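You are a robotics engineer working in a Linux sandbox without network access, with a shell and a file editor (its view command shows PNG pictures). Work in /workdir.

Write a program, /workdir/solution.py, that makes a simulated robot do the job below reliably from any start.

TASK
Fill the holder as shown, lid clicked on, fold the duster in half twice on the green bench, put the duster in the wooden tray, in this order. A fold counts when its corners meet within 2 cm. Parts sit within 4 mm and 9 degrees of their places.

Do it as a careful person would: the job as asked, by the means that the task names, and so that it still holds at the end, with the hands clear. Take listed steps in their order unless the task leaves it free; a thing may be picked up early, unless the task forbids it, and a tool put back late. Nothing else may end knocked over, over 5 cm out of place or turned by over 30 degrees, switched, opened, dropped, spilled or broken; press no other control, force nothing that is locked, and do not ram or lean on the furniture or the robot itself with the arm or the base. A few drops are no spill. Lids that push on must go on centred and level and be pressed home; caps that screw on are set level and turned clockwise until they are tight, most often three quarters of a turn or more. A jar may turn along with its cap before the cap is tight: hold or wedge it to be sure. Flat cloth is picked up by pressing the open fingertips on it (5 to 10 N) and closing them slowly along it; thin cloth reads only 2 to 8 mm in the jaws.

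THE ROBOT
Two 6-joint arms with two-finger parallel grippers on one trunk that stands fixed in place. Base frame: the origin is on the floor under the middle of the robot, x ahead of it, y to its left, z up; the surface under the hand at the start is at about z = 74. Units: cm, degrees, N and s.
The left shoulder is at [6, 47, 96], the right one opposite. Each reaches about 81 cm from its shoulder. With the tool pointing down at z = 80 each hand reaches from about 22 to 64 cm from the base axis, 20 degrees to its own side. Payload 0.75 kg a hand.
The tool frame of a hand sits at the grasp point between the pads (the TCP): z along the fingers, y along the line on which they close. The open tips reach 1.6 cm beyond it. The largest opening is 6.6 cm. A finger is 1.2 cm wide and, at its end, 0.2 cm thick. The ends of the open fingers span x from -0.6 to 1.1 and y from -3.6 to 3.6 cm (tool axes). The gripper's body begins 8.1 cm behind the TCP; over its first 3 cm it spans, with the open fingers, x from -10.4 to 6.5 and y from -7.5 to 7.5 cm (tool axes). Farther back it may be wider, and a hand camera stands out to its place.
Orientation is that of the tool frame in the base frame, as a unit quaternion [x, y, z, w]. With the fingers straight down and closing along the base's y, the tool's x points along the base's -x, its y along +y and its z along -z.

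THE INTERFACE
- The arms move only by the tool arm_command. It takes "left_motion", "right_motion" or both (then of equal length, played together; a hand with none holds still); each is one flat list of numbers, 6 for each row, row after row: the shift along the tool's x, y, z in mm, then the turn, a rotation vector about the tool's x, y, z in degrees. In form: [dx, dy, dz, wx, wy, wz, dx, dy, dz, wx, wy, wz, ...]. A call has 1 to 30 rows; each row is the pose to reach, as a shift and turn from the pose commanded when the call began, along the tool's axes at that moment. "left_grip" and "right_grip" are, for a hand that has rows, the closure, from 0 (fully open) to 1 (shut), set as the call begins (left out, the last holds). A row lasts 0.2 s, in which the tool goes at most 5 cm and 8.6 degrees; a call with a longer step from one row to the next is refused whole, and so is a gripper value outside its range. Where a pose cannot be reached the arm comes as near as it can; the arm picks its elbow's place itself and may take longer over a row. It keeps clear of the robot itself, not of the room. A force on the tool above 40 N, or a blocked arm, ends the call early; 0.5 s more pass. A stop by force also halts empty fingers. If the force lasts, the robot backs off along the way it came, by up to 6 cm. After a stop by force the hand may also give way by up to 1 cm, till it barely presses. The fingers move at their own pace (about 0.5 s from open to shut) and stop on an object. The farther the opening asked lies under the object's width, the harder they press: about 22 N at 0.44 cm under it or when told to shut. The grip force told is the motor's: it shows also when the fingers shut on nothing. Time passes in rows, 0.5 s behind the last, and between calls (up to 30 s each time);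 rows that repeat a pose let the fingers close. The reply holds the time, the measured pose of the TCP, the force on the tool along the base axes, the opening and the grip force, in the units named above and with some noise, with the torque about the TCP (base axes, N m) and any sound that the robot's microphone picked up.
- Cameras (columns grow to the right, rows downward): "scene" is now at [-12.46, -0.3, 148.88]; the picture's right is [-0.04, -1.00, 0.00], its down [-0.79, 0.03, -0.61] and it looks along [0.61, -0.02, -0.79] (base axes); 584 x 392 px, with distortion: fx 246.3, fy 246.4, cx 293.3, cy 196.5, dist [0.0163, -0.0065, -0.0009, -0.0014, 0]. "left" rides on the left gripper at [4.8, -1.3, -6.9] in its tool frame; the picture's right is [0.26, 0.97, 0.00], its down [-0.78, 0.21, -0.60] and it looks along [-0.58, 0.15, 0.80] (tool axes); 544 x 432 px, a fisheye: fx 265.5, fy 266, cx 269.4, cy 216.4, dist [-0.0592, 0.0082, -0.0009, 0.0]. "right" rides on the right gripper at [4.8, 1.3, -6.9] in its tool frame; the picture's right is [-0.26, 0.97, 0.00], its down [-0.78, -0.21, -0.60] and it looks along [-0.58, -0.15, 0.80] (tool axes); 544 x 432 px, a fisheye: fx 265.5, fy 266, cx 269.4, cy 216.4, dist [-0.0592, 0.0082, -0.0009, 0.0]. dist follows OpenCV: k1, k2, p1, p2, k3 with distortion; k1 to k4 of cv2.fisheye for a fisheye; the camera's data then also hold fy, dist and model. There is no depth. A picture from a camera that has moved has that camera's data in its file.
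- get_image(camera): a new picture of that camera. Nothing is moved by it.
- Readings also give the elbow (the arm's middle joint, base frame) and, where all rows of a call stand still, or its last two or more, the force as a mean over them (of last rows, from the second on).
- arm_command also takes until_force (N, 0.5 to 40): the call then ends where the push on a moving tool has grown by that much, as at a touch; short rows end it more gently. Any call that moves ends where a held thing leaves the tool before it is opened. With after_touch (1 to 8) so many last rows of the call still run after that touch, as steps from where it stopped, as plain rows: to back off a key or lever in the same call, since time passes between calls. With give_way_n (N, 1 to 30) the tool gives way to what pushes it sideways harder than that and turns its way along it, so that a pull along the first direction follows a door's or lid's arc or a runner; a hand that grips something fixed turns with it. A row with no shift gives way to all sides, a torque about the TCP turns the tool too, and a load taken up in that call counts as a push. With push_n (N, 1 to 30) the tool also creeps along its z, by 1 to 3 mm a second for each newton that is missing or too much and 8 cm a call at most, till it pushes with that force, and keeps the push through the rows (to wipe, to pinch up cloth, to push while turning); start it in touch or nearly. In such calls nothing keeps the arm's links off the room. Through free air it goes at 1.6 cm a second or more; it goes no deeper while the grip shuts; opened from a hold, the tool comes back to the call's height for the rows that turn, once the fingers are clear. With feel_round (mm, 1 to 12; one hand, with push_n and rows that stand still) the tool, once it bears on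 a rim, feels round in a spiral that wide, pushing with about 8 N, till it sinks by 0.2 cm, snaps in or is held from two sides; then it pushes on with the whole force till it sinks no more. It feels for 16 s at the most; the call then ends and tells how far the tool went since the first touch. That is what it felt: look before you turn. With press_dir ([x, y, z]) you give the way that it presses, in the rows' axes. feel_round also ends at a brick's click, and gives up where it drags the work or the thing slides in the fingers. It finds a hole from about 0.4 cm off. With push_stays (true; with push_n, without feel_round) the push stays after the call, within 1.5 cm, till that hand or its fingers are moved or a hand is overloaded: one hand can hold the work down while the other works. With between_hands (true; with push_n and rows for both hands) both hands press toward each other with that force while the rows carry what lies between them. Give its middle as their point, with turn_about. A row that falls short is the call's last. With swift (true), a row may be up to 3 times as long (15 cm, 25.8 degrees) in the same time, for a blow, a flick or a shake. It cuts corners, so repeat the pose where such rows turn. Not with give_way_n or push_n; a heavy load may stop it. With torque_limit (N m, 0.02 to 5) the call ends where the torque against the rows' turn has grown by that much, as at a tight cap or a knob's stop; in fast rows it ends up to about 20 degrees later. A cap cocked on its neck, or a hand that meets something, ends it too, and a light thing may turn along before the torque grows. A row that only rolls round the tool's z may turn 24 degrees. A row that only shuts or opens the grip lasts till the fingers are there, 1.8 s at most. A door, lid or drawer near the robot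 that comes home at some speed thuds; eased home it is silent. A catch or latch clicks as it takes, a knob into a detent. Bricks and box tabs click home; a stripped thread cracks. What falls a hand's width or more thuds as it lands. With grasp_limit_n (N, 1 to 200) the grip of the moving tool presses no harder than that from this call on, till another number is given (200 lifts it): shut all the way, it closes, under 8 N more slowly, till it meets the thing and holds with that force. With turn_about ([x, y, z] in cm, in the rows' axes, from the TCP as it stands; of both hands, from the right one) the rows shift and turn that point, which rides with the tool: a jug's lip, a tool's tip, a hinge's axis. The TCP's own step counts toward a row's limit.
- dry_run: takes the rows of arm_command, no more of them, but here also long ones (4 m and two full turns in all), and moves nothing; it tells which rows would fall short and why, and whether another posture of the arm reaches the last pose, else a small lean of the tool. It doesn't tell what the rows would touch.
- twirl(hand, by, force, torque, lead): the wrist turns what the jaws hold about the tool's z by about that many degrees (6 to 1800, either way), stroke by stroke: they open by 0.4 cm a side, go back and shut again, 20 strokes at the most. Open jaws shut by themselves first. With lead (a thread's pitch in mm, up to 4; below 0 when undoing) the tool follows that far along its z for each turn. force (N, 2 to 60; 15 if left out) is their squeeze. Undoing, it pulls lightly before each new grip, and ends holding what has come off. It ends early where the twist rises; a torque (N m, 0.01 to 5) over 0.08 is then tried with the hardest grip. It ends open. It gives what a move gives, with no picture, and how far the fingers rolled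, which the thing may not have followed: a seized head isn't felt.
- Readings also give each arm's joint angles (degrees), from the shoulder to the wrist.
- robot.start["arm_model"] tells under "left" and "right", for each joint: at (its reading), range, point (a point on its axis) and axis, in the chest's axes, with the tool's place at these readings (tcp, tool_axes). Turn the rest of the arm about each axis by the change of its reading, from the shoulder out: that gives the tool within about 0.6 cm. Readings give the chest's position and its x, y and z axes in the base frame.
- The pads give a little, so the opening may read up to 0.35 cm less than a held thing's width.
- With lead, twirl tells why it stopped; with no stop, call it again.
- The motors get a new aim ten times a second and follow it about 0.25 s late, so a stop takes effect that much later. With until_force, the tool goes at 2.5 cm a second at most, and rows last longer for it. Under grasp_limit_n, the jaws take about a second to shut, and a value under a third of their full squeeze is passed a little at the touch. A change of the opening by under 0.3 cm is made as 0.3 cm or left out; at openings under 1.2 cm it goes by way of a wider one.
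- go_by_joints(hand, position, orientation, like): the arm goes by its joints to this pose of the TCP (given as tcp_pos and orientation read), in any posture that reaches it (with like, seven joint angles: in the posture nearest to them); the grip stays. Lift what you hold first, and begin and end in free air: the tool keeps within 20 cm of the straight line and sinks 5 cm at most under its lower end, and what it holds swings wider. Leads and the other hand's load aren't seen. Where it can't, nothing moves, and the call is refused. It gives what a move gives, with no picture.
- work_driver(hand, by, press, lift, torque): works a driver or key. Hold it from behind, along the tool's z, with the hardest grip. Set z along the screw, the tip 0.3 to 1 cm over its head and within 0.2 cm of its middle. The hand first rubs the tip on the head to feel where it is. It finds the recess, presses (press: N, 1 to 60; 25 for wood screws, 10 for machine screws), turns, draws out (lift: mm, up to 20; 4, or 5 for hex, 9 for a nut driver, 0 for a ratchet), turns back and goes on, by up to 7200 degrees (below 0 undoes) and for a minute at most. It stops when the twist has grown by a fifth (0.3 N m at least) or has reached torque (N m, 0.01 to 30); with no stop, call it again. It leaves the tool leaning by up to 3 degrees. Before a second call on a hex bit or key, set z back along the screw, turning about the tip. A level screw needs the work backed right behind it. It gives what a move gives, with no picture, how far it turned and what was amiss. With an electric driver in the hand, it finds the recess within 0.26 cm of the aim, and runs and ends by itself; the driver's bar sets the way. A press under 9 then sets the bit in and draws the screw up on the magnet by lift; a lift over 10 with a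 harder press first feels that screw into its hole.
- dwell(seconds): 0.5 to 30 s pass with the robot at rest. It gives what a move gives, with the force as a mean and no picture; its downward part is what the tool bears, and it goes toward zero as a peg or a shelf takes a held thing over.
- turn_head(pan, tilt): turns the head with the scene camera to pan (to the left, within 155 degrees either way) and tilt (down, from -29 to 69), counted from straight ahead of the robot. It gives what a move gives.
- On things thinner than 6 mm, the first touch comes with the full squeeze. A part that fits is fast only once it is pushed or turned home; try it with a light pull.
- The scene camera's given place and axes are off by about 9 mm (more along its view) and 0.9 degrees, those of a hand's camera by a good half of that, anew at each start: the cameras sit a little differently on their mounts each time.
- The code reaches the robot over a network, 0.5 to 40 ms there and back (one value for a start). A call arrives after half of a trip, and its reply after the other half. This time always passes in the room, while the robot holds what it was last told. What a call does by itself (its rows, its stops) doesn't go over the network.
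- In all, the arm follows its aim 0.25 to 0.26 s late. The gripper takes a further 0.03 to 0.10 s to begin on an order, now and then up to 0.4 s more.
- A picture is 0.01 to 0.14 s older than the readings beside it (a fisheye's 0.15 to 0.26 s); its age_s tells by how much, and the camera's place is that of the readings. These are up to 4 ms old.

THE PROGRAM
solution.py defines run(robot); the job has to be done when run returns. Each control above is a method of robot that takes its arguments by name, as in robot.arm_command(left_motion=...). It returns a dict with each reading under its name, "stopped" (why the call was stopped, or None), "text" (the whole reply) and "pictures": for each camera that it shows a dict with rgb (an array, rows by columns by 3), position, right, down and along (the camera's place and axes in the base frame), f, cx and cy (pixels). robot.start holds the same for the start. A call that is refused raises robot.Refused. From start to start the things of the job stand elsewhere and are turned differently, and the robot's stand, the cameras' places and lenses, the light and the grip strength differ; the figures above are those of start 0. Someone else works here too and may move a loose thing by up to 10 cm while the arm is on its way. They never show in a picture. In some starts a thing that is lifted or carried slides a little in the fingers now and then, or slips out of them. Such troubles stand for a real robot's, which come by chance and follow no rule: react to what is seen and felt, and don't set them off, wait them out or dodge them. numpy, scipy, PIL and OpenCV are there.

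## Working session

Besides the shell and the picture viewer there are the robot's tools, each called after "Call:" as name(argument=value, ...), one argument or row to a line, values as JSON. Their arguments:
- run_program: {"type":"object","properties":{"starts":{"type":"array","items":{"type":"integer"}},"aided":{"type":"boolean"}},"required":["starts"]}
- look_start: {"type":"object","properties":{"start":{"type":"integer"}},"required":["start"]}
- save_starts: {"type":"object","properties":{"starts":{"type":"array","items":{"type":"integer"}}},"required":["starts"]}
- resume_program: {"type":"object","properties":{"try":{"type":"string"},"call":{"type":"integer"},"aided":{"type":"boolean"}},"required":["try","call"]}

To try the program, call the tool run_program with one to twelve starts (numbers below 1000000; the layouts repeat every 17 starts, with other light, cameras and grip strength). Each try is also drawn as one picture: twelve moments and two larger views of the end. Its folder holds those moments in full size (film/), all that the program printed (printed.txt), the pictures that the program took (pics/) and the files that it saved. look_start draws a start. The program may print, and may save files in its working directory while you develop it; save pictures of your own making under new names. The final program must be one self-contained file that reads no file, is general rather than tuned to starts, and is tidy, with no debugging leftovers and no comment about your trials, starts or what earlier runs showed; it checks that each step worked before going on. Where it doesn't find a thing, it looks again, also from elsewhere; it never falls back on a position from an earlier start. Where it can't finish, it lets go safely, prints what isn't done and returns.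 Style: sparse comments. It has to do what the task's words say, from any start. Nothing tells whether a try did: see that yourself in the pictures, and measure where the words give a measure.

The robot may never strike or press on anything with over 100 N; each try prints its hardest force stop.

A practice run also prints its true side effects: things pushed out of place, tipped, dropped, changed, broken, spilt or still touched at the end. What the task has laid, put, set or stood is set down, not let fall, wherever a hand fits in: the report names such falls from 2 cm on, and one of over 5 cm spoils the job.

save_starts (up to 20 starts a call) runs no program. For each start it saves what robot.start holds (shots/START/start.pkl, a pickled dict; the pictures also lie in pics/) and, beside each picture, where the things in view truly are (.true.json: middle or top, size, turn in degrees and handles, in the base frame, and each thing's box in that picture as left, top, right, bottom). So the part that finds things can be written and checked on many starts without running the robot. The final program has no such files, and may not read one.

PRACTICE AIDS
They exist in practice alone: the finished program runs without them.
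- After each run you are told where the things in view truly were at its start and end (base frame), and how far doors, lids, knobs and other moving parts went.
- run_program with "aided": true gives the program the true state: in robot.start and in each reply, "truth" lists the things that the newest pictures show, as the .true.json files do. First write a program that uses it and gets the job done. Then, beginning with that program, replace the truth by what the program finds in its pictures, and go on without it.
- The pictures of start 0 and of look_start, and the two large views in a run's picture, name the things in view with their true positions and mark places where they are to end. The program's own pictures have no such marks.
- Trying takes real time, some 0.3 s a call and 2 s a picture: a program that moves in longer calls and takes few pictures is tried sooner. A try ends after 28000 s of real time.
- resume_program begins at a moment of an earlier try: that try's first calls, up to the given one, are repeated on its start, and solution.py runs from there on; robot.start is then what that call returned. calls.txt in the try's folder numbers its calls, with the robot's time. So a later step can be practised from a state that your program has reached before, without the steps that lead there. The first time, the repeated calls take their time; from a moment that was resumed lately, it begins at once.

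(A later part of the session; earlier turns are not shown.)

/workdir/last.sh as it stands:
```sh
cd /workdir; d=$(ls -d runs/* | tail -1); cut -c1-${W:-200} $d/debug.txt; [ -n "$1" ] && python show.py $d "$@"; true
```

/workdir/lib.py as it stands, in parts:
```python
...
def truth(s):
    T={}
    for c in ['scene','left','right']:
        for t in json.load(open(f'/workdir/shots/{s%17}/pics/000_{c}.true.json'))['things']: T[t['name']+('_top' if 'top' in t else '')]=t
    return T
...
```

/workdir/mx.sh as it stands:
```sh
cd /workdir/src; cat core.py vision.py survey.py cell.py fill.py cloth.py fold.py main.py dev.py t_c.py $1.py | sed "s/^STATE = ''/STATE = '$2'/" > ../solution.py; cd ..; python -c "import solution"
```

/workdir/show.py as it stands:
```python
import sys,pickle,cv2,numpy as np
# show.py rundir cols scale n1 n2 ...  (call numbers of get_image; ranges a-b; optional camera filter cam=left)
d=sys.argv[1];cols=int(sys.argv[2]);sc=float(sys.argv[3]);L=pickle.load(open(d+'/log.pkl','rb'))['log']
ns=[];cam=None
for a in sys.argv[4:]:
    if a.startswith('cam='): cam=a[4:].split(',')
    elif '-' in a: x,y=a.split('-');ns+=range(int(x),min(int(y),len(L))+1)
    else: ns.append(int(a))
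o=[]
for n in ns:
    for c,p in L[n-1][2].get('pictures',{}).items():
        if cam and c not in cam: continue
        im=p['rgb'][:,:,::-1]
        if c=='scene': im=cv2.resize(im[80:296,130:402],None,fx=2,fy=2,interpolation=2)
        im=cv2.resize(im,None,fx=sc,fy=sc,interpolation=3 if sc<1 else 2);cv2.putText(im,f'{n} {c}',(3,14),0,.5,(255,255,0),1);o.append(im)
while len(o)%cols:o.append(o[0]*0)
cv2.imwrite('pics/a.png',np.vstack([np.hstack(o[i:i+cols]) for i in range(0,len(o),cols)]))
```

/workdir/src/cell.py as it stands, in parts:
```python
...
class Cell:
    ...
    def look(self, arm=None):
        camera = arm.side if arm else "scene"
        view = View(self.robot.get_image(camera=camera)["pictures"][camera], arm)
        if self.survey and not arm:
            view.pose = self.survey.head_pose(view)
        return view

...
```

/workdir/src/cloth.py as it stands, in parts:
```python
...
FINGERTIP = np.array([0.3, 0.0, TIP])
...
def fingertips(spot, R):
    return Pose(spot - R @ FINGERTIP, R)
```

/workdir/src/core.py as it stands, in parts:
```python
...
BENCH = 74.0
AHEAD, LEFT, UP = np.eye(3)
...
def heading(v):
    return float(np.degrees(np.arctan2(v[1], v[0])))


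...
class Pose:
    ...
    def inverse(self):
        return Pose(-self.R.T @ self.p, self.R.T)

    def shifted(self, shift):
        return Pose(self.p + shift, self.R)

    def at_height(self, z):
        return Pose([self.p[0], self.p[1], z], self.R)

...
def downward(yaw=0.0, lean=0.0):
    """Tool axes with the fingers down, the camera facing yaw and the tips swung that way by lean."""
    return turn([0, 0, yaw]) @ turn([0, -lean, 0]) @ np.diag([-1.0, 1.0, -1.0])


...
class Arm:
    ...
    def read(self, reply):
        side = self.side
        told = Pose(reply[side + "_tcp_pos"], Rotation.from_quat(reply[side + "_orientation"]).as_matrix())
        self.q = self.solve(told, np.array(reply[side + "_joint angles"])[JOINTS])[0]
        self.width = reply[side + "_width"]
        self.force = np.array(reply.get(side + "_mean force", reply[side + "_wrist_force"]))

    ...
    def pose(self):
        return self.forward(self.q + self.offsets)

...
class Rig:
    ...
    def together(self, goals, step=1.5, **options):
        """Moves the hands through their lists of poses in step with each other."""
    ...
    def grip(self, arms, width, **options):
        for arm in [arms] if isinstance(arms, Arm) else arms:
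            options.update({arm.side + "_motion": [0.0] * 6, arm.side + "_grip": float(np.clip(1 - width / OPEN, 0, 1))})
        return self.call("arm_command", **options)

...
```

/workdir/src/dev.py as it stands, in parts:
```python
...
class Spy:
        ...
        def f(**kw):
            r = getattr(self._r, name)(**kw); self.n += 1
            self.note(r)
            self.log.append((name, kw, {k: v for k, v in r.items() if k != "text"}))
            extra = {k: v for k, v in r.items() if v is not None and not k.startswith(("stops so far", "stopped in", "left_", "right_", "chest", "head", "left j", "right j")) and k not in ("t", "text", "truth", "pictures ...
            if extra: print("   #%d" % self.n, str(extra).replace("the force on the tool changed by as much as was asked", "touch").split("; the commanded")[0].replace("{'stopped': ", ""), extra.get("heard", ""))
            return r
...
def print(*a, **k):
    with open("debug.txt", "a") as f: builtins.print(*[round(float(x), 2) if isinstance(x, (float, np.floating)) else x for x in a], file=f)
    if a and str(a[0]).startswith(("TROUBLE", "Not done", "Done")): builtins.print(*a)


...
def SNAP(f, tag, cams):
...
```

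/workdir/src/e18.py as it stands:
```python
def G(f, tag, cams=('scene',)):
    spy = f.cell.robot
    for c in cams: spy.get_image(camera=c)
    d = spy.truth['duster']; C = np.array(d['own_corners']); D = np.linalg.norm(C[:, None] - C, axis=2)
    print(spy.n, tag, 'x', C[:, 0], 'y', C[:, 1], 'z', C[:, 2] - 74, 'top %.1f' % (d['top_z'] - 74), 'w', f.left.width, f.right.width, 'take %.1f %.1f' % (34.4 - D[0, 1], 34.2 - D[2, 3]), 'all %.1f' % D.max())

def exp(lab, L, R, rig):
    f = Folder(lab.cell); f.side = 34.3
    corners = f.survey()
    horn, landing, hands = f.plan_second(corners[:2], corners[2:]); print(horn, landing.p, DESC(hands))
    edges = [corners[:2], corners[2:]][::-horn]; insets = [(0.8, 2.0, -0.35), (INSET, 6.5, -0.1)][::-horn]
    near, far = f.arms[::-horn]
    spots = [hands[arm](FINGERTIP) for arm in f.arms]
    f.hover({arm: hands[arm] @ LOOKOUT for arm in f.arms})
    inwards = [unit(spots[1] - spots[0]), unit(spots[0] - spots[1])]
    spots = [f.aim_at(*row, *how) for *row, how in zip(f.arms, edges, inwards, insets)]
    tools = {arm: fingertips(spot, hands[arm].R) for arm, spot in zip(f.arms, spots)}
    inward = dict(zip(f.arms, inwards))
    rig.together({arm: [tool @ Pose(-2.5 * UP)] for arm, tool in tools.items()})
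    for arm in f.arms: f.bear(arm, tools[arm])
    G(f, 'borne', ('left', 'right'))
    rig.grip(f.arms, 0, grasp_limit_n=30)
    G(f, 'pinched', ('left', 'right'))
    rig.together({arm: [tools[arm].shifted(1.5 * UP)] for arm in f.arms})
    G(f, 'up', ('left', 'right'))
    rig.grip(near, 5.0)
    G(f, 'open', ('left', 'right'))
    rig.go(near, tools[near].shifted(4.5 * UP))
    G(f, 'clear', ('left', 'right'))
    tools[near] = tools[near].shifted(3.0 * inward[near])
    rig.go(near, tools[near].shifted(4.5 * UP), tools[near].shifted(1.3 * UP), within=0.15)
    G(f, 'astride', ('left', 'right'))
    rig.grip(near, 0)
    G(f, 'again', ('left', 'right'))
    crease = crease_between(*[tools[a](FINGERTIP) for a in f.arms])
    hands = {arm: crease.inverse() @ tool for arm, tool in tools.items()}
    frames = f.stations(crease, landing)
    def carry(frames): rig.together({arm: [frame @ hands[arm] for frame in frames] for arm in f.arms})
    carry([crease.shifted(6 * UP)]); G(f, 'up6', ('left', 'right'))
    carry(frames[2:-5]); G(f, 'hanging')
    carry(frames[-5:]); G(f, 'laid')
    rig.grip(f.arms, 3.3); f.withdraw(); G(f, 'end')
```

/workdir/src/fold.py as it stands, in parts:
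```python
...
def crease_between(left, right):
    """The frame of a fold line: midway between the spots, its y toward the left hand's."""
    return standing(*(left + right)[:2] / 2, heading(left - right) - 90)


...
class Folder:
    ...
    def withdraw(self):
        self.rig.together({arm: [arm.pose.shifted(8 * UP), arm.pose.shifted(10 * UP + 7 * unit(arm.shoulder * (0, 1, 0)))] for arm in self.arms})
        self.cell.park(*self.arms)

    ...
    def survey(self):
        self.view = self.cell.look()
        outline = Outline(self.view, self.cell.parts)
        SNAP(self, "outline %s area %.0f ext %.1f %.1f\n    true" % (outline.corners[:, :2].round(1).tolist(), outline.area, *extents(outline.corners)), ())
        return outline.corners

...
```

```bash
cd /workdir; sh last.sh 5 0.56 10-60
```

```text
1 outline [[29.8, 12.8], [29.2, -21.5], [46.8, -22.5], [47.2, 11.5]] area 606 ext 17.5 34.1
    true [[29.4,12.7,74.2],[29.2,-21.7,74.2],[29.5,-22.2],[30.0,12.0]] top 75.4 w 3.32 3.35 pairs 0.9 all 34.9
-1 [29.5 -8.  74. ] [(-4, 18), (-4, 0)]
  left ends [ 30.34 -22.54  32.6   12.63] 35.25 spot [29.8 -5.2]
  right ends [ 41.61  12.    39.43 -21.96] 34.03 spot [43.73 -5.29]
   bear 0 [ 0.06 -0.07  0.6 ] tilt -0.14 F [-0.68 -0.86  9.88]
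   bear 0 [ 0.07 -0.08  0.28] tilt 0.01 F [-2.18 -2.62  9.54]
18 borne x [29.6 29.3 29.6 30.2] y [ 12.7 -21.7 -22.2  12. ] z [0.2 0.2 0.1 0.1] top 1.4 w 4.51 4.51 take -0.0 -0.0 all 34.9
21 pinched x [29.6 28.9 29.  29.8] y [ 11.1 -19.8 -20.3  10.2] z [0.2 0.2 0.1 0.1] top 2.8 w 0.7 0.22 take 3.5 3.7 all 31.4
24 up x [28.9 28.7 29.  29.8] y [ 10.2 -19.5 -20.4  10.1] z [0.1 0.2 0.1 0.1] top 3.7 w 0.19 0.19 take 4.7 3.7 all 30.6
27 open x [28.9 28.7 29.  29.8] y [ 10.1 -19.5 -20.4  10. ] z [0.1 0.2 0.1 0.1] top 3.6 w 4.97 0.19 take 4.8 3.8 all 30.5
30 clear x [28.9 28.7 29.  29.8] y [ 10.1 -19.5 -20.4  10. ] z [0.1 0.2 0.1 0.1] top 3.6 w 4.97 0.19 take 4.8 3.8 all 30.5
35 astride x [28.9 28.7 29.  29.8] y [ 10.1 -19.5 -20.4  10. ] z [0.1 0.2 0.1 0.1] top 3.4 w 4.97 0.19 take 4.8 3.8 all 30.5
38 again x [28.8 28.4 29.  29.7] y [ 10.  -18.9 -20.3   9.9] z [0.1 0.2 0.1 0.1] top 3.0 w 1.11 0.19 take 5.5 4.0 all 30.3
41 up6 x [28.7 27.9 29.5 30.2] y [  8.5 -16.8 -19.1   8.4] z [0.1 0.1 0.1 0.1] top 7.2 w 1.11 0.19 take 9.1 6.7 all 27.6
   #42 {'left hand out of reach, approached as far as the arm can': 'row 26 (row 26: the arm would meet the other arm; short by 0.5 cm and 3.0 degrees)'} 
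44 hanging x [22.4 20.8 21.7 29.3] y [  0.9   1.8 -20.5 -14.8] z [ 2.3  4.4 -2.7  0.1] top 19.8 w 1.11 0.19 take 31.6 24.3 all 23.4
   #45 {'right hand out of reach, approached as far as the arm can': 'row 4 (row 4: the arm would meet the other arm; short by 1.4 cm and 1.0 degrees)'} 
46 laid x [23.8 22.5 23.3 29.3] y [  0.4   1.3 -19.3 -14.8] z [-1.2  0.8 -7.4  0.1] top 16.5 w 1.11 0.19 take 31.9 23.6 all 22.2
52 end x [34.9 20.5 21.6 18.8] y [ -5.1 -11.5 -23.2   7.4] z [-73.9 -69.3 -73.9 -69.2] top -64.3 w 3.32 3.29 take 18.0 3.1 all 31.1
```

View /workdir/pics/a.png

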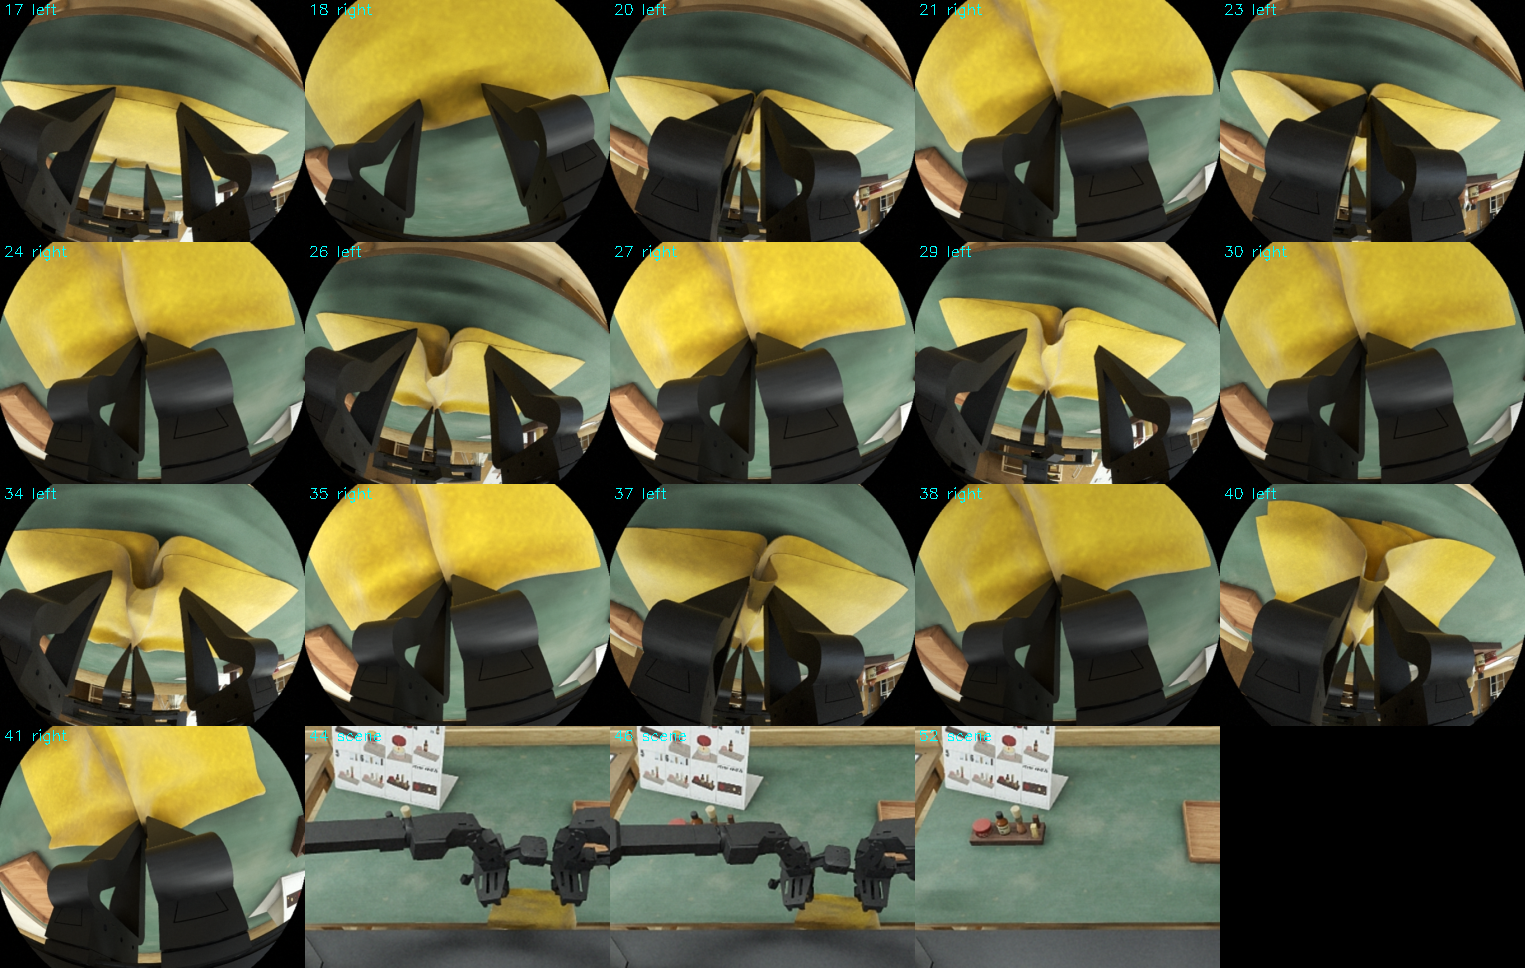

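```bash
cd /workdir && for e in 1 2 3 4 5 6; do echo "--- e$e"; grep -v '^$' src/e$e.py | cut -c1-210; done; for d in runs/019* runs/02[0-3]* runs/025*; do echo "== $d"; grep -v "bear\|^   #" $d/debug.txt | cut -c1-140 | tail -9; done
```

```text
--- e1
def exp(lab, L, R, rig):
    o = lab.outline(); C = o.corners
    ml, mr = (C[0] + C[3]) / 2, (C[1] + C[2]) / 2
    u = unit(ml - mr); yaw = heading(u); mid = (ml + mr) / 2
    pl, pr = o.crossing(mid, u) - 2.2 * u, o.crossing(mid, -u) + 2.2 * u
    half = np.linalg.norm(pl - pr) / 2
    ends = lambda x, z, s: np.array([x, s * half, BENCH + z])
    RL = lab.reach(L, [pl, pl + 18 * UP, ends(52, 17, 1), ends(32, 0, 1)], yaw - 180); RR = lab.reach(R, [pr, pr + 18 * UP, ends(52, 17, -1), ends(32, 0, -1)], yaw)
    print(RL[:, 2], RR[:, 2], pl, pr)
    for arm, p, Rm in ((L, pl, RL), (R, pr, RR)):
        if not lab.pinch(arm, p, Rm): return
    lab.snap('both')
    lab.move({a: [a.pose.shifted(8 * UP)] for a in (L, R)}); lab.snap('up8', ('scene',))
    lab.move({a: [a.pose.shifted(10 * UP)] for a in (L, R)}); lab.snap('up18', ('scene', 'left'))
    back = turn([0, 0, 90 - yaw])
    def to(*pts): lab.move({L: [fingertips(ends(x, z, 1), back @ RL) for x, z in pts], R: [fingertips(ends(x, z, -1), back @ RR) for x, z in pts]})
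    to((52, 17)); lab.snap('over')
    to((50, 15), (42, 9)); lab.snap('half', ('scene', 'left'))
    to((31, 1.0)); lab.snap('laid', ('scene', 'left'))
    rig.call('arm_command', left_motion=[0.] * 6, right_motion=[0.] * 6, left_grip=0.5, right_grip=0.5); lab.snap('open', ('left',))
    lab.move({a: [a.pose.shifted(8 * UP)] for a in (L, R)}); lab.snap('clear', ('left',))
    lab.cell.park(L, R); lab.outline()
    dump_state(lab.cell)
--- e2
def exp(lab, L, R, rig):
    def tilt(a): return round(float(np.degrees(np.arcsin(a.pose.R[2, 1]))), 2)
    trials = [(4, 7, 0, 30), (4, 7, 1.0, 30), (4, 7, -1.0, 30), (4, 7, 2.0, 30), (4, 7, -2.0, 30), (6, 7, 0, 30), (2.5, 7, 0, 30), (4, 7, 0, 6), (4, 12, 0, 30), (4, 4, 0, 30)]
    for arm, spot, yaw in ((L, [44, 8], -90), (R, [44, -12], 90)):
        for opening, force, roll, lim in trials:
            C0 = np.array(lab.spy.truth['duster']['own_corners']) if 'duster' in lab.spy.truth else lab.snap('s')
            Rm = downward(yaw) @ turn([roll, 0, 0])
            g = lab.tool([*spot, BENCH + 0.1], Rm)
            rig.grip(arm, opening)
            if arm.pose.p[2] > 85: lab.cell.travel(arm, g.shifted(3 * UP), floor=84)
            rig.go(arm, g.shifted(1.0 * UP), within=0.2)
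            t0 = tilt(arm)
            rig.go(arm, g.shifted(-0.8 * UP), step=0.2, until_force=5)
            t1 = tilt(arm)
            rig.push(arm, force, 5); t2 = tilt(arm); f2 = arm.force
            rig.push(arm, force, 10, **{arm.side + '_grip': 1.0}, grasp_limit_n=lim)
            lab.spy.get_image(camera=arm.side); C1 = np.array(lab.spy.truth['duster']['own_corners'])
            print(lab.spy.n, arm.side, (opening, force, roll, lim), 'tilts', t0, t1, t2, tilt(arm), 'f', f2, 'W', arm.width, 'dx', (C1 - C0)[:, 0], lab.spy.truth['duster']['top_z'])
            if arm.width > 0.05: rig.push(arm, force, 5, **{arm.side + '_grip': 1 - opening / 6.6})
            rig.go(arm, g.shifted(2.5 * UP)); lab.spy.get_image(camera=arm.side)
        lab.cell.park(arm)
--- e3
def exp(lab, L, R, rig):
    def tilt(a): return round(float(np.degrees(np.arcsin(a.pose.R[2, 1]))), 2)
    def C():
        d = lab.spy.truth['duster']; return np.array(d['own_corners'])[:, 0]
    for arm, spot, yaw in ((L, [44, 3], -90), (R, [44, -8], 90)):
        for roll in (-2, 3, -1, 2, 0, 1, 0.5):
            roll *= 1 if arm is L else -1
            Rm = downward(yaw) @ turn([roll, 0, 0])
            g = lab.tool([*spot, BENCH + 0.1], Rm)
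            if arm.pose.p[2] > 85: rig.grip(arm, 4.0); lab.cell.travel(arm, g.shifted(3 * UP), floor=84)
            rig.go(arm, g.shifted(0.7 * UP), within=0.2)
            t0 = tilt(arm)
            rig.go(arm, g.shifted(-0.8 * UP), step=0.2, until_force=5)
            t1 = tilt(arm); z1 = arm.pose.p - g.p
            rig.push(arm, 6, 4); t2 = tilt(arm); f2 = arm.force
            lab.spy.get_image(camera=arm.side); C0 = C()
            rig.push(arm, 6, 3, **{arm.side + '_grip': 1 - 2.8 / 6.6}, grasp_limit_n=30)
            lab.spy.get_image(camera=arm.side); C1 = C()
            print(lab.spy.n, arm.side, roll, 'tilts', t0, t1, t2, tilt(arm), 'z', z1[2], (arm.pose.p - g.p), 'f', f2, 'W', arm.width, 'dx', C1 - C0, lab.spy.truth['duster']['top_z'])
            rig.push(arm, 6, 3, **{arm.side + '_grip': 1 - 4 / 6.6})
            rig.go(arm, g.shifted(1.5 * UP))
        lab.cell.park(arm)
--- e4
def exp(lab, L, R, rig):
    def tilt(a): return np.degrees(np.arcsin(a.pose.R[2, :2]))
    def torques(arm, r):
        pose, axes, pts = arm.chain(arm.q)
        F = np.array(r[arm.side + '_wrist_force']); M = np.array(r[arm.side + '_wrist_torque'])
        return np.cross(axes, pose.p - pts) @ F / 100 + axes @ M
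    for arm, spot, yaw in ((L, [36, 30], -90), (R, [50, -10], 90)):
        g = lab.tool([*spot, BENCH + 0.1], downward(yaw))
        rig.grip(arm, 4.0); lab.cell.travel(arm, g.shifted(3 * UP), floor=84)
        rig.go(arm, g.shifted(0.5 * UP), within=0.2)
        rig.go(arm, g.shifted(-0.8 * UP), step=0.2, until_force=5)
        q0 = arm.q.copy(); pose, axes, pts = arm.chain(q0)
        lever = np.cross(axes, pose.p - pts) @ -UP / 100
        print(arm.side, 'lever', lever, 'q', q0, tilt(arm))
        for k in (0, 1, 2, 3, 4, 2, 0):
            aim = q0 + k * lever * 1.0
            base = arm.forward(arm.q + arm.lag + SAG).inverse(); s = base @ arm.forward(aim + SAG)
            r = rig.call('arm_command', **{arm.side + '_motion': [float(v) for v in np.r_[10 * s.p, turn_of(s.R)]] * 3})
            arm.lag = aim - arm.q
            print(k, 'err', arm.lag, 'tau', torques(arm, r), 'F', arm.force, 'p', arm.pose.p - g.p, 'tilt', tilt(arm))
        rig.go(arm, g.shifted(3 * UP))
        lab.cell.park(arm)
--- e5
def fold1(lab, L, R, rig, cy=-2):
    o = lab.outline(); C = o.corners
    ml, mr = (C[0] + C[3]) / 2, (C[1] + C[2]) / 2
    u = unit(ml - mr); yaw = heading(u); mid = (ml + mr) / 2
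    pl, pr = o.crossing(mid, u) - 2.2 * u, o.crossing(mid, -u) + 2.2 * u
    half = np.linalg.norm(pl - pr) / 2
    ends = lambda x, z, s: np.array([x, cy + s * half, BENCH + z])
    RL = lab.reach(L, [pl, pl + 18 * UP, ends(52, 17, 1), ends(32, 0, 1)], yaw - 180); RR = lab.reach(R, [pr, pr + 18 * UP, ends(52, 17, -1), ends(32, 0, -1)], yaw)
    print(RL[:, 2], RR[:, 2], pl, pr)
    if not lab.pinch([(L, pl, RL), (R, pr, RR)]): raise Trouble('no pinch')
    lab.move({a: [a.pose.shifted(18 * UP)] for a in (L, R)}); lab.snap('up18')
    back = turn([0, 0, 90 - yaw])
    def to(*pts): lab.move({L: [fingertips(ends(x, z, 1), back @ RL) for x, z in pts], R: [fingertips(ends(x, z, -1), back @ RR) for x, z in pts]})
    to((52, 17), (50, 15), (42, 9), (31, 1.0)); lab.snap('laid', ())
    rig.call('arm_command', left_motion=[0.] * 6, right_motion=[0.] * 6, left_grip=0.5, right_grip=0.5)
    lab.move({a: [a.pose.shifted(8 * UP)] for a in (L, R)})
    lab.cell.park(L, R)
def fold2(lab, L, R, rig):
    o = lab.outline(); C = o.corners
    mn, mf = (C[0] + C[1]) / 2, (C[2] + C[3]) / 2
    u = unit(mf - mn); yaw = heading(u); mid = (mn + mf) / 2
    p = (o.crossing(mid, u) + o.crossing(mid, -u)) / 2
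    P = lambda y, z: np.array([p[0] - 1, p[1] + y, BENCH + z])
    Rm = lab.reach(R, [p, P(0, 18)], yaw); print(p, Rm[:, 2])
    if not lab.pinch([(R, p, Rm)]): raise Trouble('no pinch')
    def to(*pts): lab.move({R: [fingertips(P(y, z), Rm) for y, z in pts]})
    to((0, 8)); lab.snap('up8', ('scene', 'right'))
    to((0, 18)); lab.snap('up18', ('scene', 'right'))
    to((-3, 15), (-10, 9)); lab.snap('half', ('scene',))
    to((-18, 1.2)); lab.snap('laid', ('scene',))
    rig.grip(R, 3.3); lab.move({R: [R.pose.shifted(8 * UP)]}); lab.snap('clear', ('right',))
    lab.cell.park(R); lab.outline()
def exp(lab, L, R, rig):
    fold1(lab, L, R, rig)
    dump_state(lab.cell, 'f1.pkl')
    fold2(lab, L, R, rig)
    dump_state(lab.cell, 'f2.pkl')
--- e6
def measure(lab, arm, pair, out):
    o = Outline(lab.cell.look(arm)); u = unit(pair[1] - pair[0])
    c = [o.corner(pair[0], out - u), o.corner(pair[1], out + u)]
    tip = arm.pose(FINGERTIP)
    return o, c, [None if p is None else round(float(abs((p - tip) @ u)), 2) for p in c]
def trial(lab, L, R, rig, offs, opening, force=7, limit=30):
    o = Outline(lab.cell.look()); C = o.corners; T0 = np.array(lab.spy.truth['duster']['own_corners'])
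    pairs = {L: C[[0, 3]], R: C[[1, 2]]}; mid = C.mean(0); grips = []; info = {}
    for arm, off in zip((L, R), offs):
        pair = pairs[arm]; out = unit(pair.mean(0) - mid); u = unit(pair[1] - pair[0])
        spot = pair.mean(0) - 2.5 * out
        Rm = lab.reach(arm, [spot, spot + 18 * UP], heading(-out))
        rig.grip(arm, opening); lab.cell.travel(arm, fingertips(spot + 9 * UP, Rm), floor=84)
        oo, c, d = measure(lab, arm, pair, out)
        m = (c[0] + c[1]) / 2; u = unit(c[1] - c[0]); out = unit(np.cross(u, UP) * np.sign(np.cross(u, UP) @ out))
        spot = oo.crossing(m - 3 * out, out) - 2.3 * out + off * u
        Rm = lab.reach(arm, [spot, spot + 18 * UP], heading(-out))
        print(arm.side, 'corners', c[0][:2], c[1][:2], 'len', np.linalg.norm(c[1] - c[0]), 'head', pair[:, :2].ravel(), 'spot', spot[:2])
        lab.bear(arm, spot, Rm, force); info[arm] = (np.array(c), out, u)
    for arm in (L, R): print(arm.side, 'borne', measure(lab, arm, *info[arm][:2])[2], 'off', (arm.pose(FINGERTIP) - info[arm][0].mean(0)) @ info[arm][2], arm.width)
    rig.call('arm_command', grasp_limit_n=limit, left_motion=[0.] * 6, right_motion=[0.] * 6, left_grip=1.0, right_grip=1.0)
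    def rep(tag, inn):
        s = []
        for arm in (L, R):
            c, out, u = info[arm]; s += [measure(lab, arm, c + np.outer((inn, -inn), u), out)[2], arm.width]
        lab.cell.look(); T = np.array(lab.spy.truth['duster']['own_corners']); D = (T - T0)[:, 0]
        print(lab.spy.n, tag, *s, 'true take-up L %.1f %.1f R %.1f %.1f' % (D[0], -D[3], D[1], -D[2]))
    rep('pinched', 2.5)
    lab.move({a: [a.pose.shifted(6 * UP)] for a in (L, R)}); rep('up6', 6)
    return info
def exp(lab, L, R, rig):
    trial(lab, L, R, rig, (0, 0), 4.5)
    lab.move({a: [a.pose.shifted(12 * UP)] for a in (L, R)}); lab.snap('up18')
== runs/019_start14
1 start [[29.7, 14.9, 74.1], [29.4, -19.5, 74.1], [63.5, -20.3, 74.1], [63.8, 14.0, 74.1]] 74.2 1.0 w 2.2 6.59
[ 0.  0. -1.] [ 0.  0. -1.]
 touch [0.15 0.01 0.06] [-0.4 -0.5  1.4]
 pushed [ 0.33 -0.16  0.06] [-2.58  2.03  5.5 ]
 shut [ 0.38 -0.34  0.04] [-2.74  2.07  8.17] 0.0
13 pinched [[32.1, 15.9, 74.1], [29.4, -18.4, 74.1], [63.5, -20.8, 74.1], [64.3, 13.5, 74.1]] 75.4 1.0 w 0.0 6.59
== runs/020_start14
121 right (4, 7, 1.0, 30) tilts -0.73 -0.95 -1.36 -1.45 f [-0.85 -0.56  5.81] W 0.17 dx [-0.3  2.2 -1.2  0. ] 76.9
130 right (4, 7, -1.0, 30) tilts 1.07 1.08 0.51 0.02 f [-2.52 -2.68  5.4 ] W 0.19 dx [-0.3  2.9 -3.7  0.1] 77.1
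139 right (4, 7, 2.0, 30) tilts -1.94 -2.09 -2.58 -2.74 f [-1.45 -1.73  5.65] W 0.25 dx [ 0.   1.6 -0.2  0. ] 77.1
151 right (4, 7, -2.0, 30) tilts 1.89 1.99 1.49 1.25 f [-2.5  -1.99  5.26] W 0.21 dx [-0.5  2.3  0.   0. ] 77.8
162 right (6, 7, 0, 30) tilts -0.15 -0.21 -0.54 -0.89 f [-2.83 -2.83  5.3 ] W 0.84 dx [-0.3  3.5  0.3  0.1] 78.3
171 right (2.5, 7, 0, 30) tilts -0.08 -0.06 -0.46 -0.79 f [-2.46 -2.36  6.05] W 0.82 dx [0.  0.7 0.  0. ] 77.4
180 right (4, 7, 0, 6) tilts 0.42 0.43 0.03 -0.31 f [-1.58 -1.2   5.23] W 1.03 dx [-0.2  2.2 -0.2  0. ] 76.8
189 right (4, 12, 0, 30) tilts 0.08 0.1 -0.96 -1.04 f [-2.03 -2.52 11.2 ] W 0.3 dx [-0.1  2.6 -0.1  0. ] 77.0
201 right (4, 4, 0, 30) tilts 0.1 0.02 -0.3 -0.55 f [-2.26 -2.37  4.81] W 0.25 dx [-0.2  1.5 -1.   0. ] 77.8
== runs/021_start14
60 left 1 tilts -0.97 -0.81 -0.32 -0.31 z 0.04 [ 0.4  -0.3   0.03] f [ 0.13 -0.26  2.85] W 2.83 dx [ 0.3  0.   0.  -0.5] 75.0
70 left 0.5 tilts -0.55 -0.16 -0.16 0.33 z 0.18 [ 0.37 -0.32  0.02] f [-2.24  2.52  1.2 ] W 2.58 dx [ 0.7 -0.1  0.  -0.8] 75.4
86 right 2 tilts -1.8 -1.97 -2.21 -2.21 z 0.38 [0.13 0.06 0.34] f [0.98 0.74 5.35] W 2.83 dx [0.  0.3 0.  0.1] 74.7
95 right -3 tilts 2.99 2.84 2.02 1.78 z 0.42 [0.38 0.4  0.33] f [-2.83 -2.85  3.35] W 2.81 dx [-0.2  0.  -0.4  0. ] 74.4
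105 right 1 tilts -1.32 -1.06 -1.39 -1.39 z 0.33 [0.03 0.12 0.31] f [-1.5  -1.72  3.85] W 2.83 dx [0.  0.5 0.  0.2] 74.7
115 right -2 tilts 2.11 1.7 1.13 0.64 z 0.38 [0.63 0.45 0.31] f [-2.95 -2.88  3.69] W 2.79 dx [-0.1  0.  -0.3  0. ] 74.4
126 right 0 tilts 0.15 -0.0 -0.58 -0.67 z 0.31 [0.17 0.31 0.31] f [ 0.39 -0.02  5.12] W 2.58 dx [-0.1  0.5  0.   0.2] 75.2
135 right -1 tilts 1.05 0.81 0.57 0.31 z 0.35 [0.32 0.31 0.3 ] f [-2.51 -2.25  3.91] W 2.74 dx [-0.2 -0.2 -0.5  0. ] 74.7
146 right -0.5 tilts 0.65 0.41 -0.02 -0.18 z 0.32 [0.29 0.29 0.29] f [-1.41 -1.55  3.79] W 2.7 dx [-0.1  0.5 -0.3  0. ] 75.3
== runs/022_start14
0 err [-0.01  0.19 -0.29 -0.33 -0.06  0.26] tau [-0.26  0.47  0.14 -0.12 -0.01 -0.03] F [ 0.47 -0.42 -1.1 ] p [-0.25  0.16 -0.06] tilt [ 0.2
right lever [ 0.    0.58  0.29 -0.01  0.    0.  ] q [ 40.34  61.48  46.22   4.68  72.01 -46.77] [0.45 0.28]
0 err [ 0.01  0.05  0.25  0.02 -0.52 -0.02] tau [-0.15  1.26  1.57 -0.16  0.98 -0.05] F [-3.84 -3.31  0.6 ] p [-0.09 -0.19  0.54] tilt [0.62
1 err [ 0.1   0.56  0.39 -0.37 -0.11  0.04] tau [-0.32 -0.18 -0.36 -0.12 -0.3  -0.01] F [1.17 1.03 0.52] p [-0.08 -0.13  0.4 ] tilt [0.21 0.
2 err [ 0.12  0.96  0.83 -0.37 -0.31  0.05] tau [ 1.1  -2.7  -1.11  0.34  0.21 -0.04] F [-1.73 -1.06  5.92] p [-0.11 -0.18  0.3 ] tilt [0.37
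3 err [ 0.08  1.47  1.24 -0.26 -0.36 -0.03] tau [ 0.58 -5.96 -2.87  0.22  0.01 -0.05] F [-1.59 -0.75 10.45] p [-0.09 -0.17  0.29] tilt [0.45
4 err [ 0.05  2.05  1.49 -0.17 -0.2  -0.09] tau [  0.13 -10.08  -5.29   0.09  -0.42   0.01] F [-0.17  1.19 15.69] p [-0.05 -0.15  0.27] tilt
2 err [ 0.04  1.02  0.73 -0.14 -0.14 -0.1 ] tau [ 0.8  -5.37 -2.36  0.29  0.24 -0.01] F [-1.03 -0.13 10.13] p [-0.08 -0.16  0.3 ] tilt [0.45
0 err [ 0.08 -0.07  0.24 -0.24 -0.18 -0.02] tau [-0.53 -0.03 -0.05 -0.13 -0.03  0.04] F [-1.66 -1.28  0.4 ] p [-0.05 -0.13  0.41] tilt [0.29
== runs/023_start14
24 up8 [[30.7, 15.1], [29.8, -19.3], [63.4, -20.4], [63.5, 14.0]] 74.2 1.0 w 0.0 0.0
27 up18 [[30.7, 15.1], [29.8, -19.3], [63.4, -20.4], [63.5, 14.0]] 74.2 1.0 w 0.0 0.0
29 over [[30.7, 15.1], [29.8, -19.3], [63.4, -20.4], [63.5, 14.0]] 74.2 1.0 w 0.0 0.0
32 half [[30.7, 15.1], [29.8, -19.3], [63.4, -20.4], [63.5, 14.0]] 74.2 1.0 w 0.0 0.0
35 laid [[30.7, 15.1], [29.8, -19.3], [63.4, -20.4], [63.5, 14.0]] 74.2 1.0 w 0.0 0.0
37 open [[30.7, 15.1], [29.8, -19.3], [63.4, -20.4], [63.5, 14.0]] 74.2 1.0 w 3.31 3.31
39 clear [[30.7, 15.1], [29.8, -19.3], [63.4, -20.4], [63.5, 14.0]] 74.2 1.0 w 3.31 3.31
42 outline [[30.5, 13.8], [29.0, -19.8], [62.2, -21.5], [63.2, 11.8]] 1128.59
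42 true [[30.7, 15.1], [29.8, -19.3], [63.4, -20.4], [63.5, 14.0]] 74.2 1.0 w 3.31 3.31
== runs/025_start14
27 up8 [[35.8, 14.9], [35.8, -19.5], [58.1, -19.6], [57.1, 14.7]] 83.4 0.68 w 0.23 0.23
30 up18 [[44.9, 14.6, 76.8], [45.1, -19.4, 78.8], [45.5, -19.7, 76.3], [45.9, 14.5, 77.1]] 93.3 0.12 w 0.23 0.23
32 over [[50.2, 18.6, 76.0], [51.1, -15.2, 78.5], [51.4, -15.7, 75.9], [51.9, 18.4, 76.2]] 92.5 0.13 w 0.23 0.23
35 half [[48.9, 18.6], [47.0, -15.6], [51.4, -15.6], [51.0, 18.7]] 84.4 0.35 w 0.23 0.23
38 laid [[45.3, 18.1], [42.9, -16.2], [47.1, -15.6], [45.4, 18.7, 74.2]] 76.7 0.51 w 0.23 0.23
40 open [[45.3, 18.1], [42.9, -16.2], [47.1, -15.6], [45.5, 18.7, 74.2]] 76.0 0.53 w 3.33 3.33
42 clear [[45.3, 18.1], [42.9, -16.2], [47.1, -15.6], [45.5, 18.7, 74.2]] 76.0 0.54 w 3.33 3.33
45 outline [[30.8, 16.5], [29.5, -15.5], [46.8, -16.0], [45.5, 17.5]] 574.66
45 true [[45.3, 18.1], [42.9, -16.2], [47.1, -15.6], [45.5, 18.7, 74.2]] 76.0 0.54 w 3.33 3.33
```

```bash
cd /workdir && python - <<'EOF'
s=open('src/e18.py').read()
s=s.replace("    edges = [corners","    near, far = f.arms[::-horn]; hands[near] = fingertips(hands[near](FINGERTIP), downward(heading(-hands[near].R[:, 0]), 30))\n    edges = [corners")
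s=s.replace("(0.8, 2.0, -0.35)","(0.6, 2.0, -0.35)")
s=s.replace("tools[arm].shifted(1.5 * UP)] for arm in f.arms","tools[arm].shifted(3.5 * UP)] for arm in f.arms")
s=s.replace("rig.grip(near, 5.0)","rig.grip(near, 6.0)").replace("tools[near].shifted(4.5 * UP)","tools[near].shifted(6.5 * UP)").replace("tools[near].shifted(1.3 * UP)","tools[near].shifted(1.0 * UP)").replace("3.0 * inward","2.7 * inward")
s=s.replace("    G(f, 'borne', ('left', 'right'))","    G(f, 'borne', ('left',))").replace("G(f, 'open', ('left', 'right'))","G(f, 'open', ('left',))").replace("G(f, 'clear', ('left', 'right'))","G(f, 'clear', ('left',))").replace("G(f, 'astride', ('left', 'right'))","G(f, 'astride', ('left',))")
s=s.replace("    hands = {arm: crease.inverse()","    tools[near] = tools[near].shifted(-2.5 * UP)\n    hands = {arm: crease.inverse()")
s=s.replace("carry(frames[-5:]); G(f, 'laid')","carry(frames[-5:-2] + [landing @ Pose([13.5, 0, 4.0]), landing @ Pose([14.5, 0, 3.5])]); G(f, 'laid')")
open('src/e19.py','w').write(s)
EOF
sh mx.sh e19 4
```

```text
(no output)
```

Call:
resume_program(
  try="runs/044_start4",
  call=242,
  aided=true,
)

```text
start 4: the program ran to its end; ended at 505 s after 51 calls; force stops 0; side effects: none; picture: runs/047_start4/film.png
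truly, at the start (base frame, cm): polish tin middle [45.1, 20.2, 76.1], turned 174.0 degrees; lemon oil bottle middle [28.2, 36.7, 78.7], turned 114.0 degrees; round wax brush middle [55.0, 48.4, 79.6], turned 48.0 degrees; pale filler stick middle [42.3, 38.7, 77.1], turned -110.0 degrees; dark filler stick middle [47.3, 27.7, 77.1], turned 65.0 degrees; red lid middle [36.2, 23.6, 74.6], turned 104.0 degrees; duster middle [43.7, -6.0, 74.0], its own corners [[26.7, 12.4, 74.1], [25.7, -22.0, 74.1], [59.9, -23.5, 74.1], [60.7, 10.7, 74.1]], 100% lying open; green bench top [65.0, -3.0, 74.0], turned -90.0 degrees; wooden tray top [55.1, -39.1, 74.5], turned -94.0 degrees
truly, at the end (base frame, cm): polish tin middle [55.1, 38.5, 77.1], turned -134.0 degrees; lemon oil bottle middle [55.0, 31.8, 79.7], turned 164.0 degrees; round wax brush middle [55.1, 26.4, 80.6], turned 99.0 degrees; pale filler stick middle [53.0, 21.6, 78.1], turned -91.0 degrees; dark filler stick middle [57.0, 21.6, 78.1], turned 90.0 degrees; red lid middle [55.1, 38.5, 78.8], turned 154.0 degrees; duster middle [35.2, -11.1, 74.7], its own corners [[28.5, -0.3, 74.2], [28.8, -0.7, 74.3], [22.5, -11.8, 73.9], [23.0, -15.8, 74.0]], 33% lying open; green bench top [65.0, -3.0, 74.0], turned -90.0 degrees; wooden tray top [55.1, -39.1, 74.5], turned -94.0 degrees; wooden tray middle [55.1, -39.1, 75.5], turned -94.0 degrees
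```

```bash
cd /workdir; sh last.sh 5 0.56 10-60
```

```text
1 outline [[29.8, 12.8], [29.2, -21.5], [46.8, -22.5], [47.2, 11.5]] area 606 ext 17.5 34.1
    true [[29.4,12.7,74.2],[29.2,-21.7,74.2],[29.5,-22.2],[30.0,12.0]] top 75.4 w 3.32 3.35 pairs 0.9 all 34.9
-1 [29.5 -8.  74. ] [(-4, 18), (-4, 0)]
  left ends [ 30.35 -22.4   32.54  11.7 ] 34.16 spot [29.72 -5.59]
  right ends [ 41.61  12.    39.43 -21.99] 34.06 spot [43.75 -5.3 ]
   bear 2 [-0.17  0.03  0.73] tilt -0.1 F [-0.84  0.31  5.13]
   bear 0 [ 0.07 -0.05  0.28] tilt -0.1 F [-1.1  -1.72  8.9 ]
20 borne x [29.6 29.2 29.5 30.1] y [ 12.8 -21.5 -22.   12. ] z [0.2 0.2 0.1 0.1] top 1.4 w 4.48 4.51 take 0.1 0.2 all 34.8
23 pinched x [29.7 31.3 31.5 29.9] y [ 11.5 -21.6 -22.4  10.5] z [0.1 0.2 0.1 0.1] top 2.0 w 0.0 0.78 take 1.3 1.3 all 33.9
26 up x [30.4 31.9 32.1 30.5] y [ 11.2 -22.  -22.8  10.3] z [0.1 0.2 0.1 0.1] top 4.5 w 0.0 0.19 take 1.2 1.1 all 34.0
28 open x [30.4 32.  32.2 30.5] y [ 11.2 -21.9 -22.8  10.3] z [0.1 0.2 0.1 0.1] top 4.5 w 6.02 0.19 take 1.3 1.1 all 34.0
30 clear x [30.4 32.  32.2 30.5] y [ 11.2 -21.9 -22.8  10.3] z [0.1 0.2 0.1 0.1] top 4.5 w 6.02 0.19 take 1.3 1.1 all 34.0
35 astride x [30.4 32.  32.2 30.5] y [ 11.2 -21.8 -22.7  10.3] z [0.1 0.2 0.1 0.1] top 4.5 w 6.02 0.19 take 1.4 1.2 all 33.9
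38 again x [29.3 31.1 32.2 30.5] y [ 10.  -20.8 -22.6  10.2] z [0.1 0.1 0.1 0.1] top 4.5 w 0.19 0.19 take 3.5 1.4 all 32.8
41 up6 x [30.2 31.9 33.  31.4] y [  9.4 -20.2 -22.    9.7] z [0.1 0.1 0.1 0.1] top 7.0 w 0.19 0.19 take 4.8 2.5 all 31.7
44 hanging x [24.8 19.4 21.3 27.1] y [ -2.8  -3.9 -14.9 -15.4] z [ 0.1  0.4 -3.6  0.1] top 19.8 w 0.19 0.19 take 28.9 27.3 all 13.8
46 laid x [28.6 28.8 22.5 23. ] y [ -0.3  -0.7 -11.8 -15.8] z [ 0.2  0.3 -0.1  0. ] top 4.7 w 0.19 0.19 take 33.9 30.2 all 16.5
51 end x [28.5 28.8 22.5 23. ] y [ -0.3  -0.7 -11.8 -15.8] z [ 0.2  0.3 -0.1  0. ] top 3.2 w 3.29 3.27 take 33.9 30.2 all 16.4
```

View /workdir/pics/a.png

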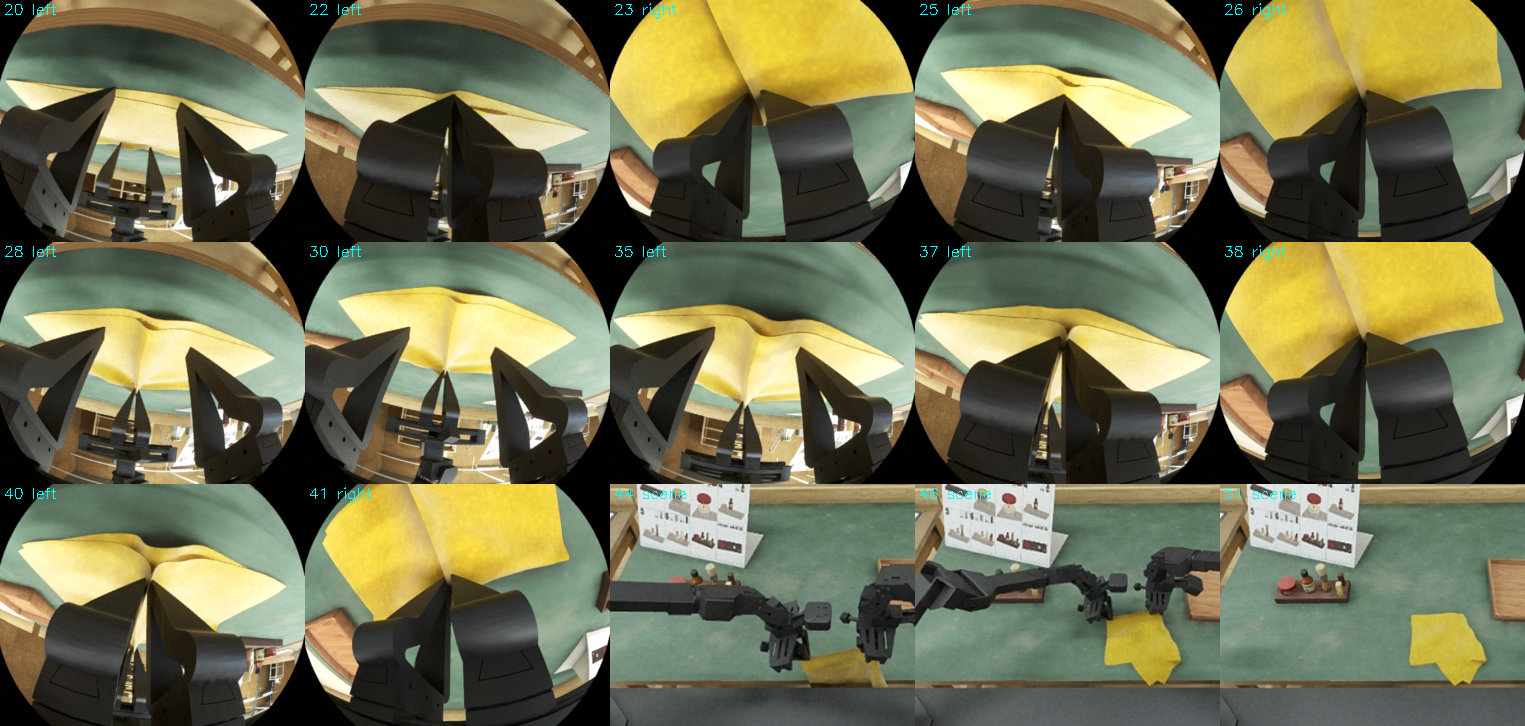

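```bash
cd /workdir && cat > src/e20.py <<'EOF'

def exp(lab, L, R, rig):
    f = Folder(lab.cell); f.side = 34.3
    tips = [a.pose(FINGERTIP) for a in (L, R)]; print(tips)
    cr = crease_between(*tips).at_height(np.mean(tips, 0)[2]); hands = {a: cr.inverse() @ a.pose for a in (L, R)}
    def to(*pts, snap=True):
        rig.together({a: [Pose([x, -5, BENCH + z]) @ hands[a] for x, z in pts] for a in (L, R)})
        if snap:
            lab.cell.look(); C = np.array(lab.spy.truth['duster']['own_corners']); D = np.linalg.norm(C[:, None] - C, axis=2)
            print(pts[-1], 'x', C[:, 0], 'y', C[:, 1], 'z', C[:, 2] - 74, 'all %.1f' % D.max(), 'w', L.width, R.width)
    def again(x): to((40, 9), (34, 18.5), (x, 18), snap=False); to((x, 18))
    again(24); print('broom 14'); to((24, 14.2), (33, 13.8)); to((38, 11), (42, 7)); to((44.5, 3), (46, 0.7))
    again(24); print('broom 13'); to((24, 14.5), (27, 13), (34, 12.5)); to((39, 9.5), (42.5, 6)); to((44.5, 3), (46, 0.7))
    again(27); print('broom 14, on bench'); to((27, 14.2), (35, 13.8)); to((39.5, 11), (43, 7)); to((45, 3), (46, 0.7))
    again(27); print('broom 12, on bench'); to((27, 15), (31, 12.5), (37, 12)); to((40.5, 9.5), (43.5, 6)); to((45, 3), (46, 0.7))
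    rig.grip((L, R), 3.3); SNAP(f, 'open', ()); f.withdraw(); f.survey()
EOF
sh mx.sh e20 s14_f1
```

```text
(no output)
```

Call:
resume_program(
  try="runs/034_start14",
  call=340,
  aided=true,
)

```text
start 14: the program ran to its end; ended at 644 s after 42 calls; force stops 0; side effects: none; picture: runs/048_start14/film.png
truly, at the start (base frame, cm): polish tin middle [42.9, 17.9, 76.1], turned -173.0 degrees; lemon oil bottle middle [39.8, 43.7, 78.7], turned 147.0 degrees; round wax brush middle [44.9, 34.7, 79.6], turned -68.0 degrees; pale filler stick middle [45.1, 24.0, 77.1], turned -115.0 degrees; dark filler stick middle [28.2, 32.2, 77.1], turned -125.0 degrees; red lid middle [37.4, 34.0, 74.6], turned -174.0 degrees; duster middle [47.0, -3.1, 74.0], its own corners [[29.7, 14.9, 74.1], [29.4, -19.5, 74.1], [63.5, -20.3, 74.1], [63.8, 14.0, 74.1]], 100% lying open; green bench top [65.0, -3.0, 74.0], turned -90.0 degrees; wooden tray top [44.2, -36.3, 74.5], turned -78.0 degrees
truly, at the end (base frame, cm): polish tin middle [55.1, 38.6, 77.1], turned -123.0 degrees; lemon oil bottle middle [55.1, 31.8, 79.7], turned -164.0 degrees; round wax brush middle [55.0, 26.5, 80.6], turned -23.0 degrees; pale filler stick middle [53.0, 21.6, 78.1], turned -91.0 degrees; dark filler stick middle [57.2, 21.6, 78.1], turned -91.0 degrees; red lid middle [55.1, 38.6, 78.8], turned -138.0 degrees; duster middle [39.4, -5.0, 74.5], its own corners [[31.1, 2.3, 74.1], [31.5, 2.7, 74.4], [30.7, 3.0, 74.2], [31.1, 2.8, 74.1]], 26% lying open; green bench top [65.0, -3.0, 74.0], turned -90.0 degrees; wooden tray top [44.2, -36.3, 74.5], turned -78.0 degrees; wooden tray middle [44.2, -36.3, 75.5], turned -78.0 degrees
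```

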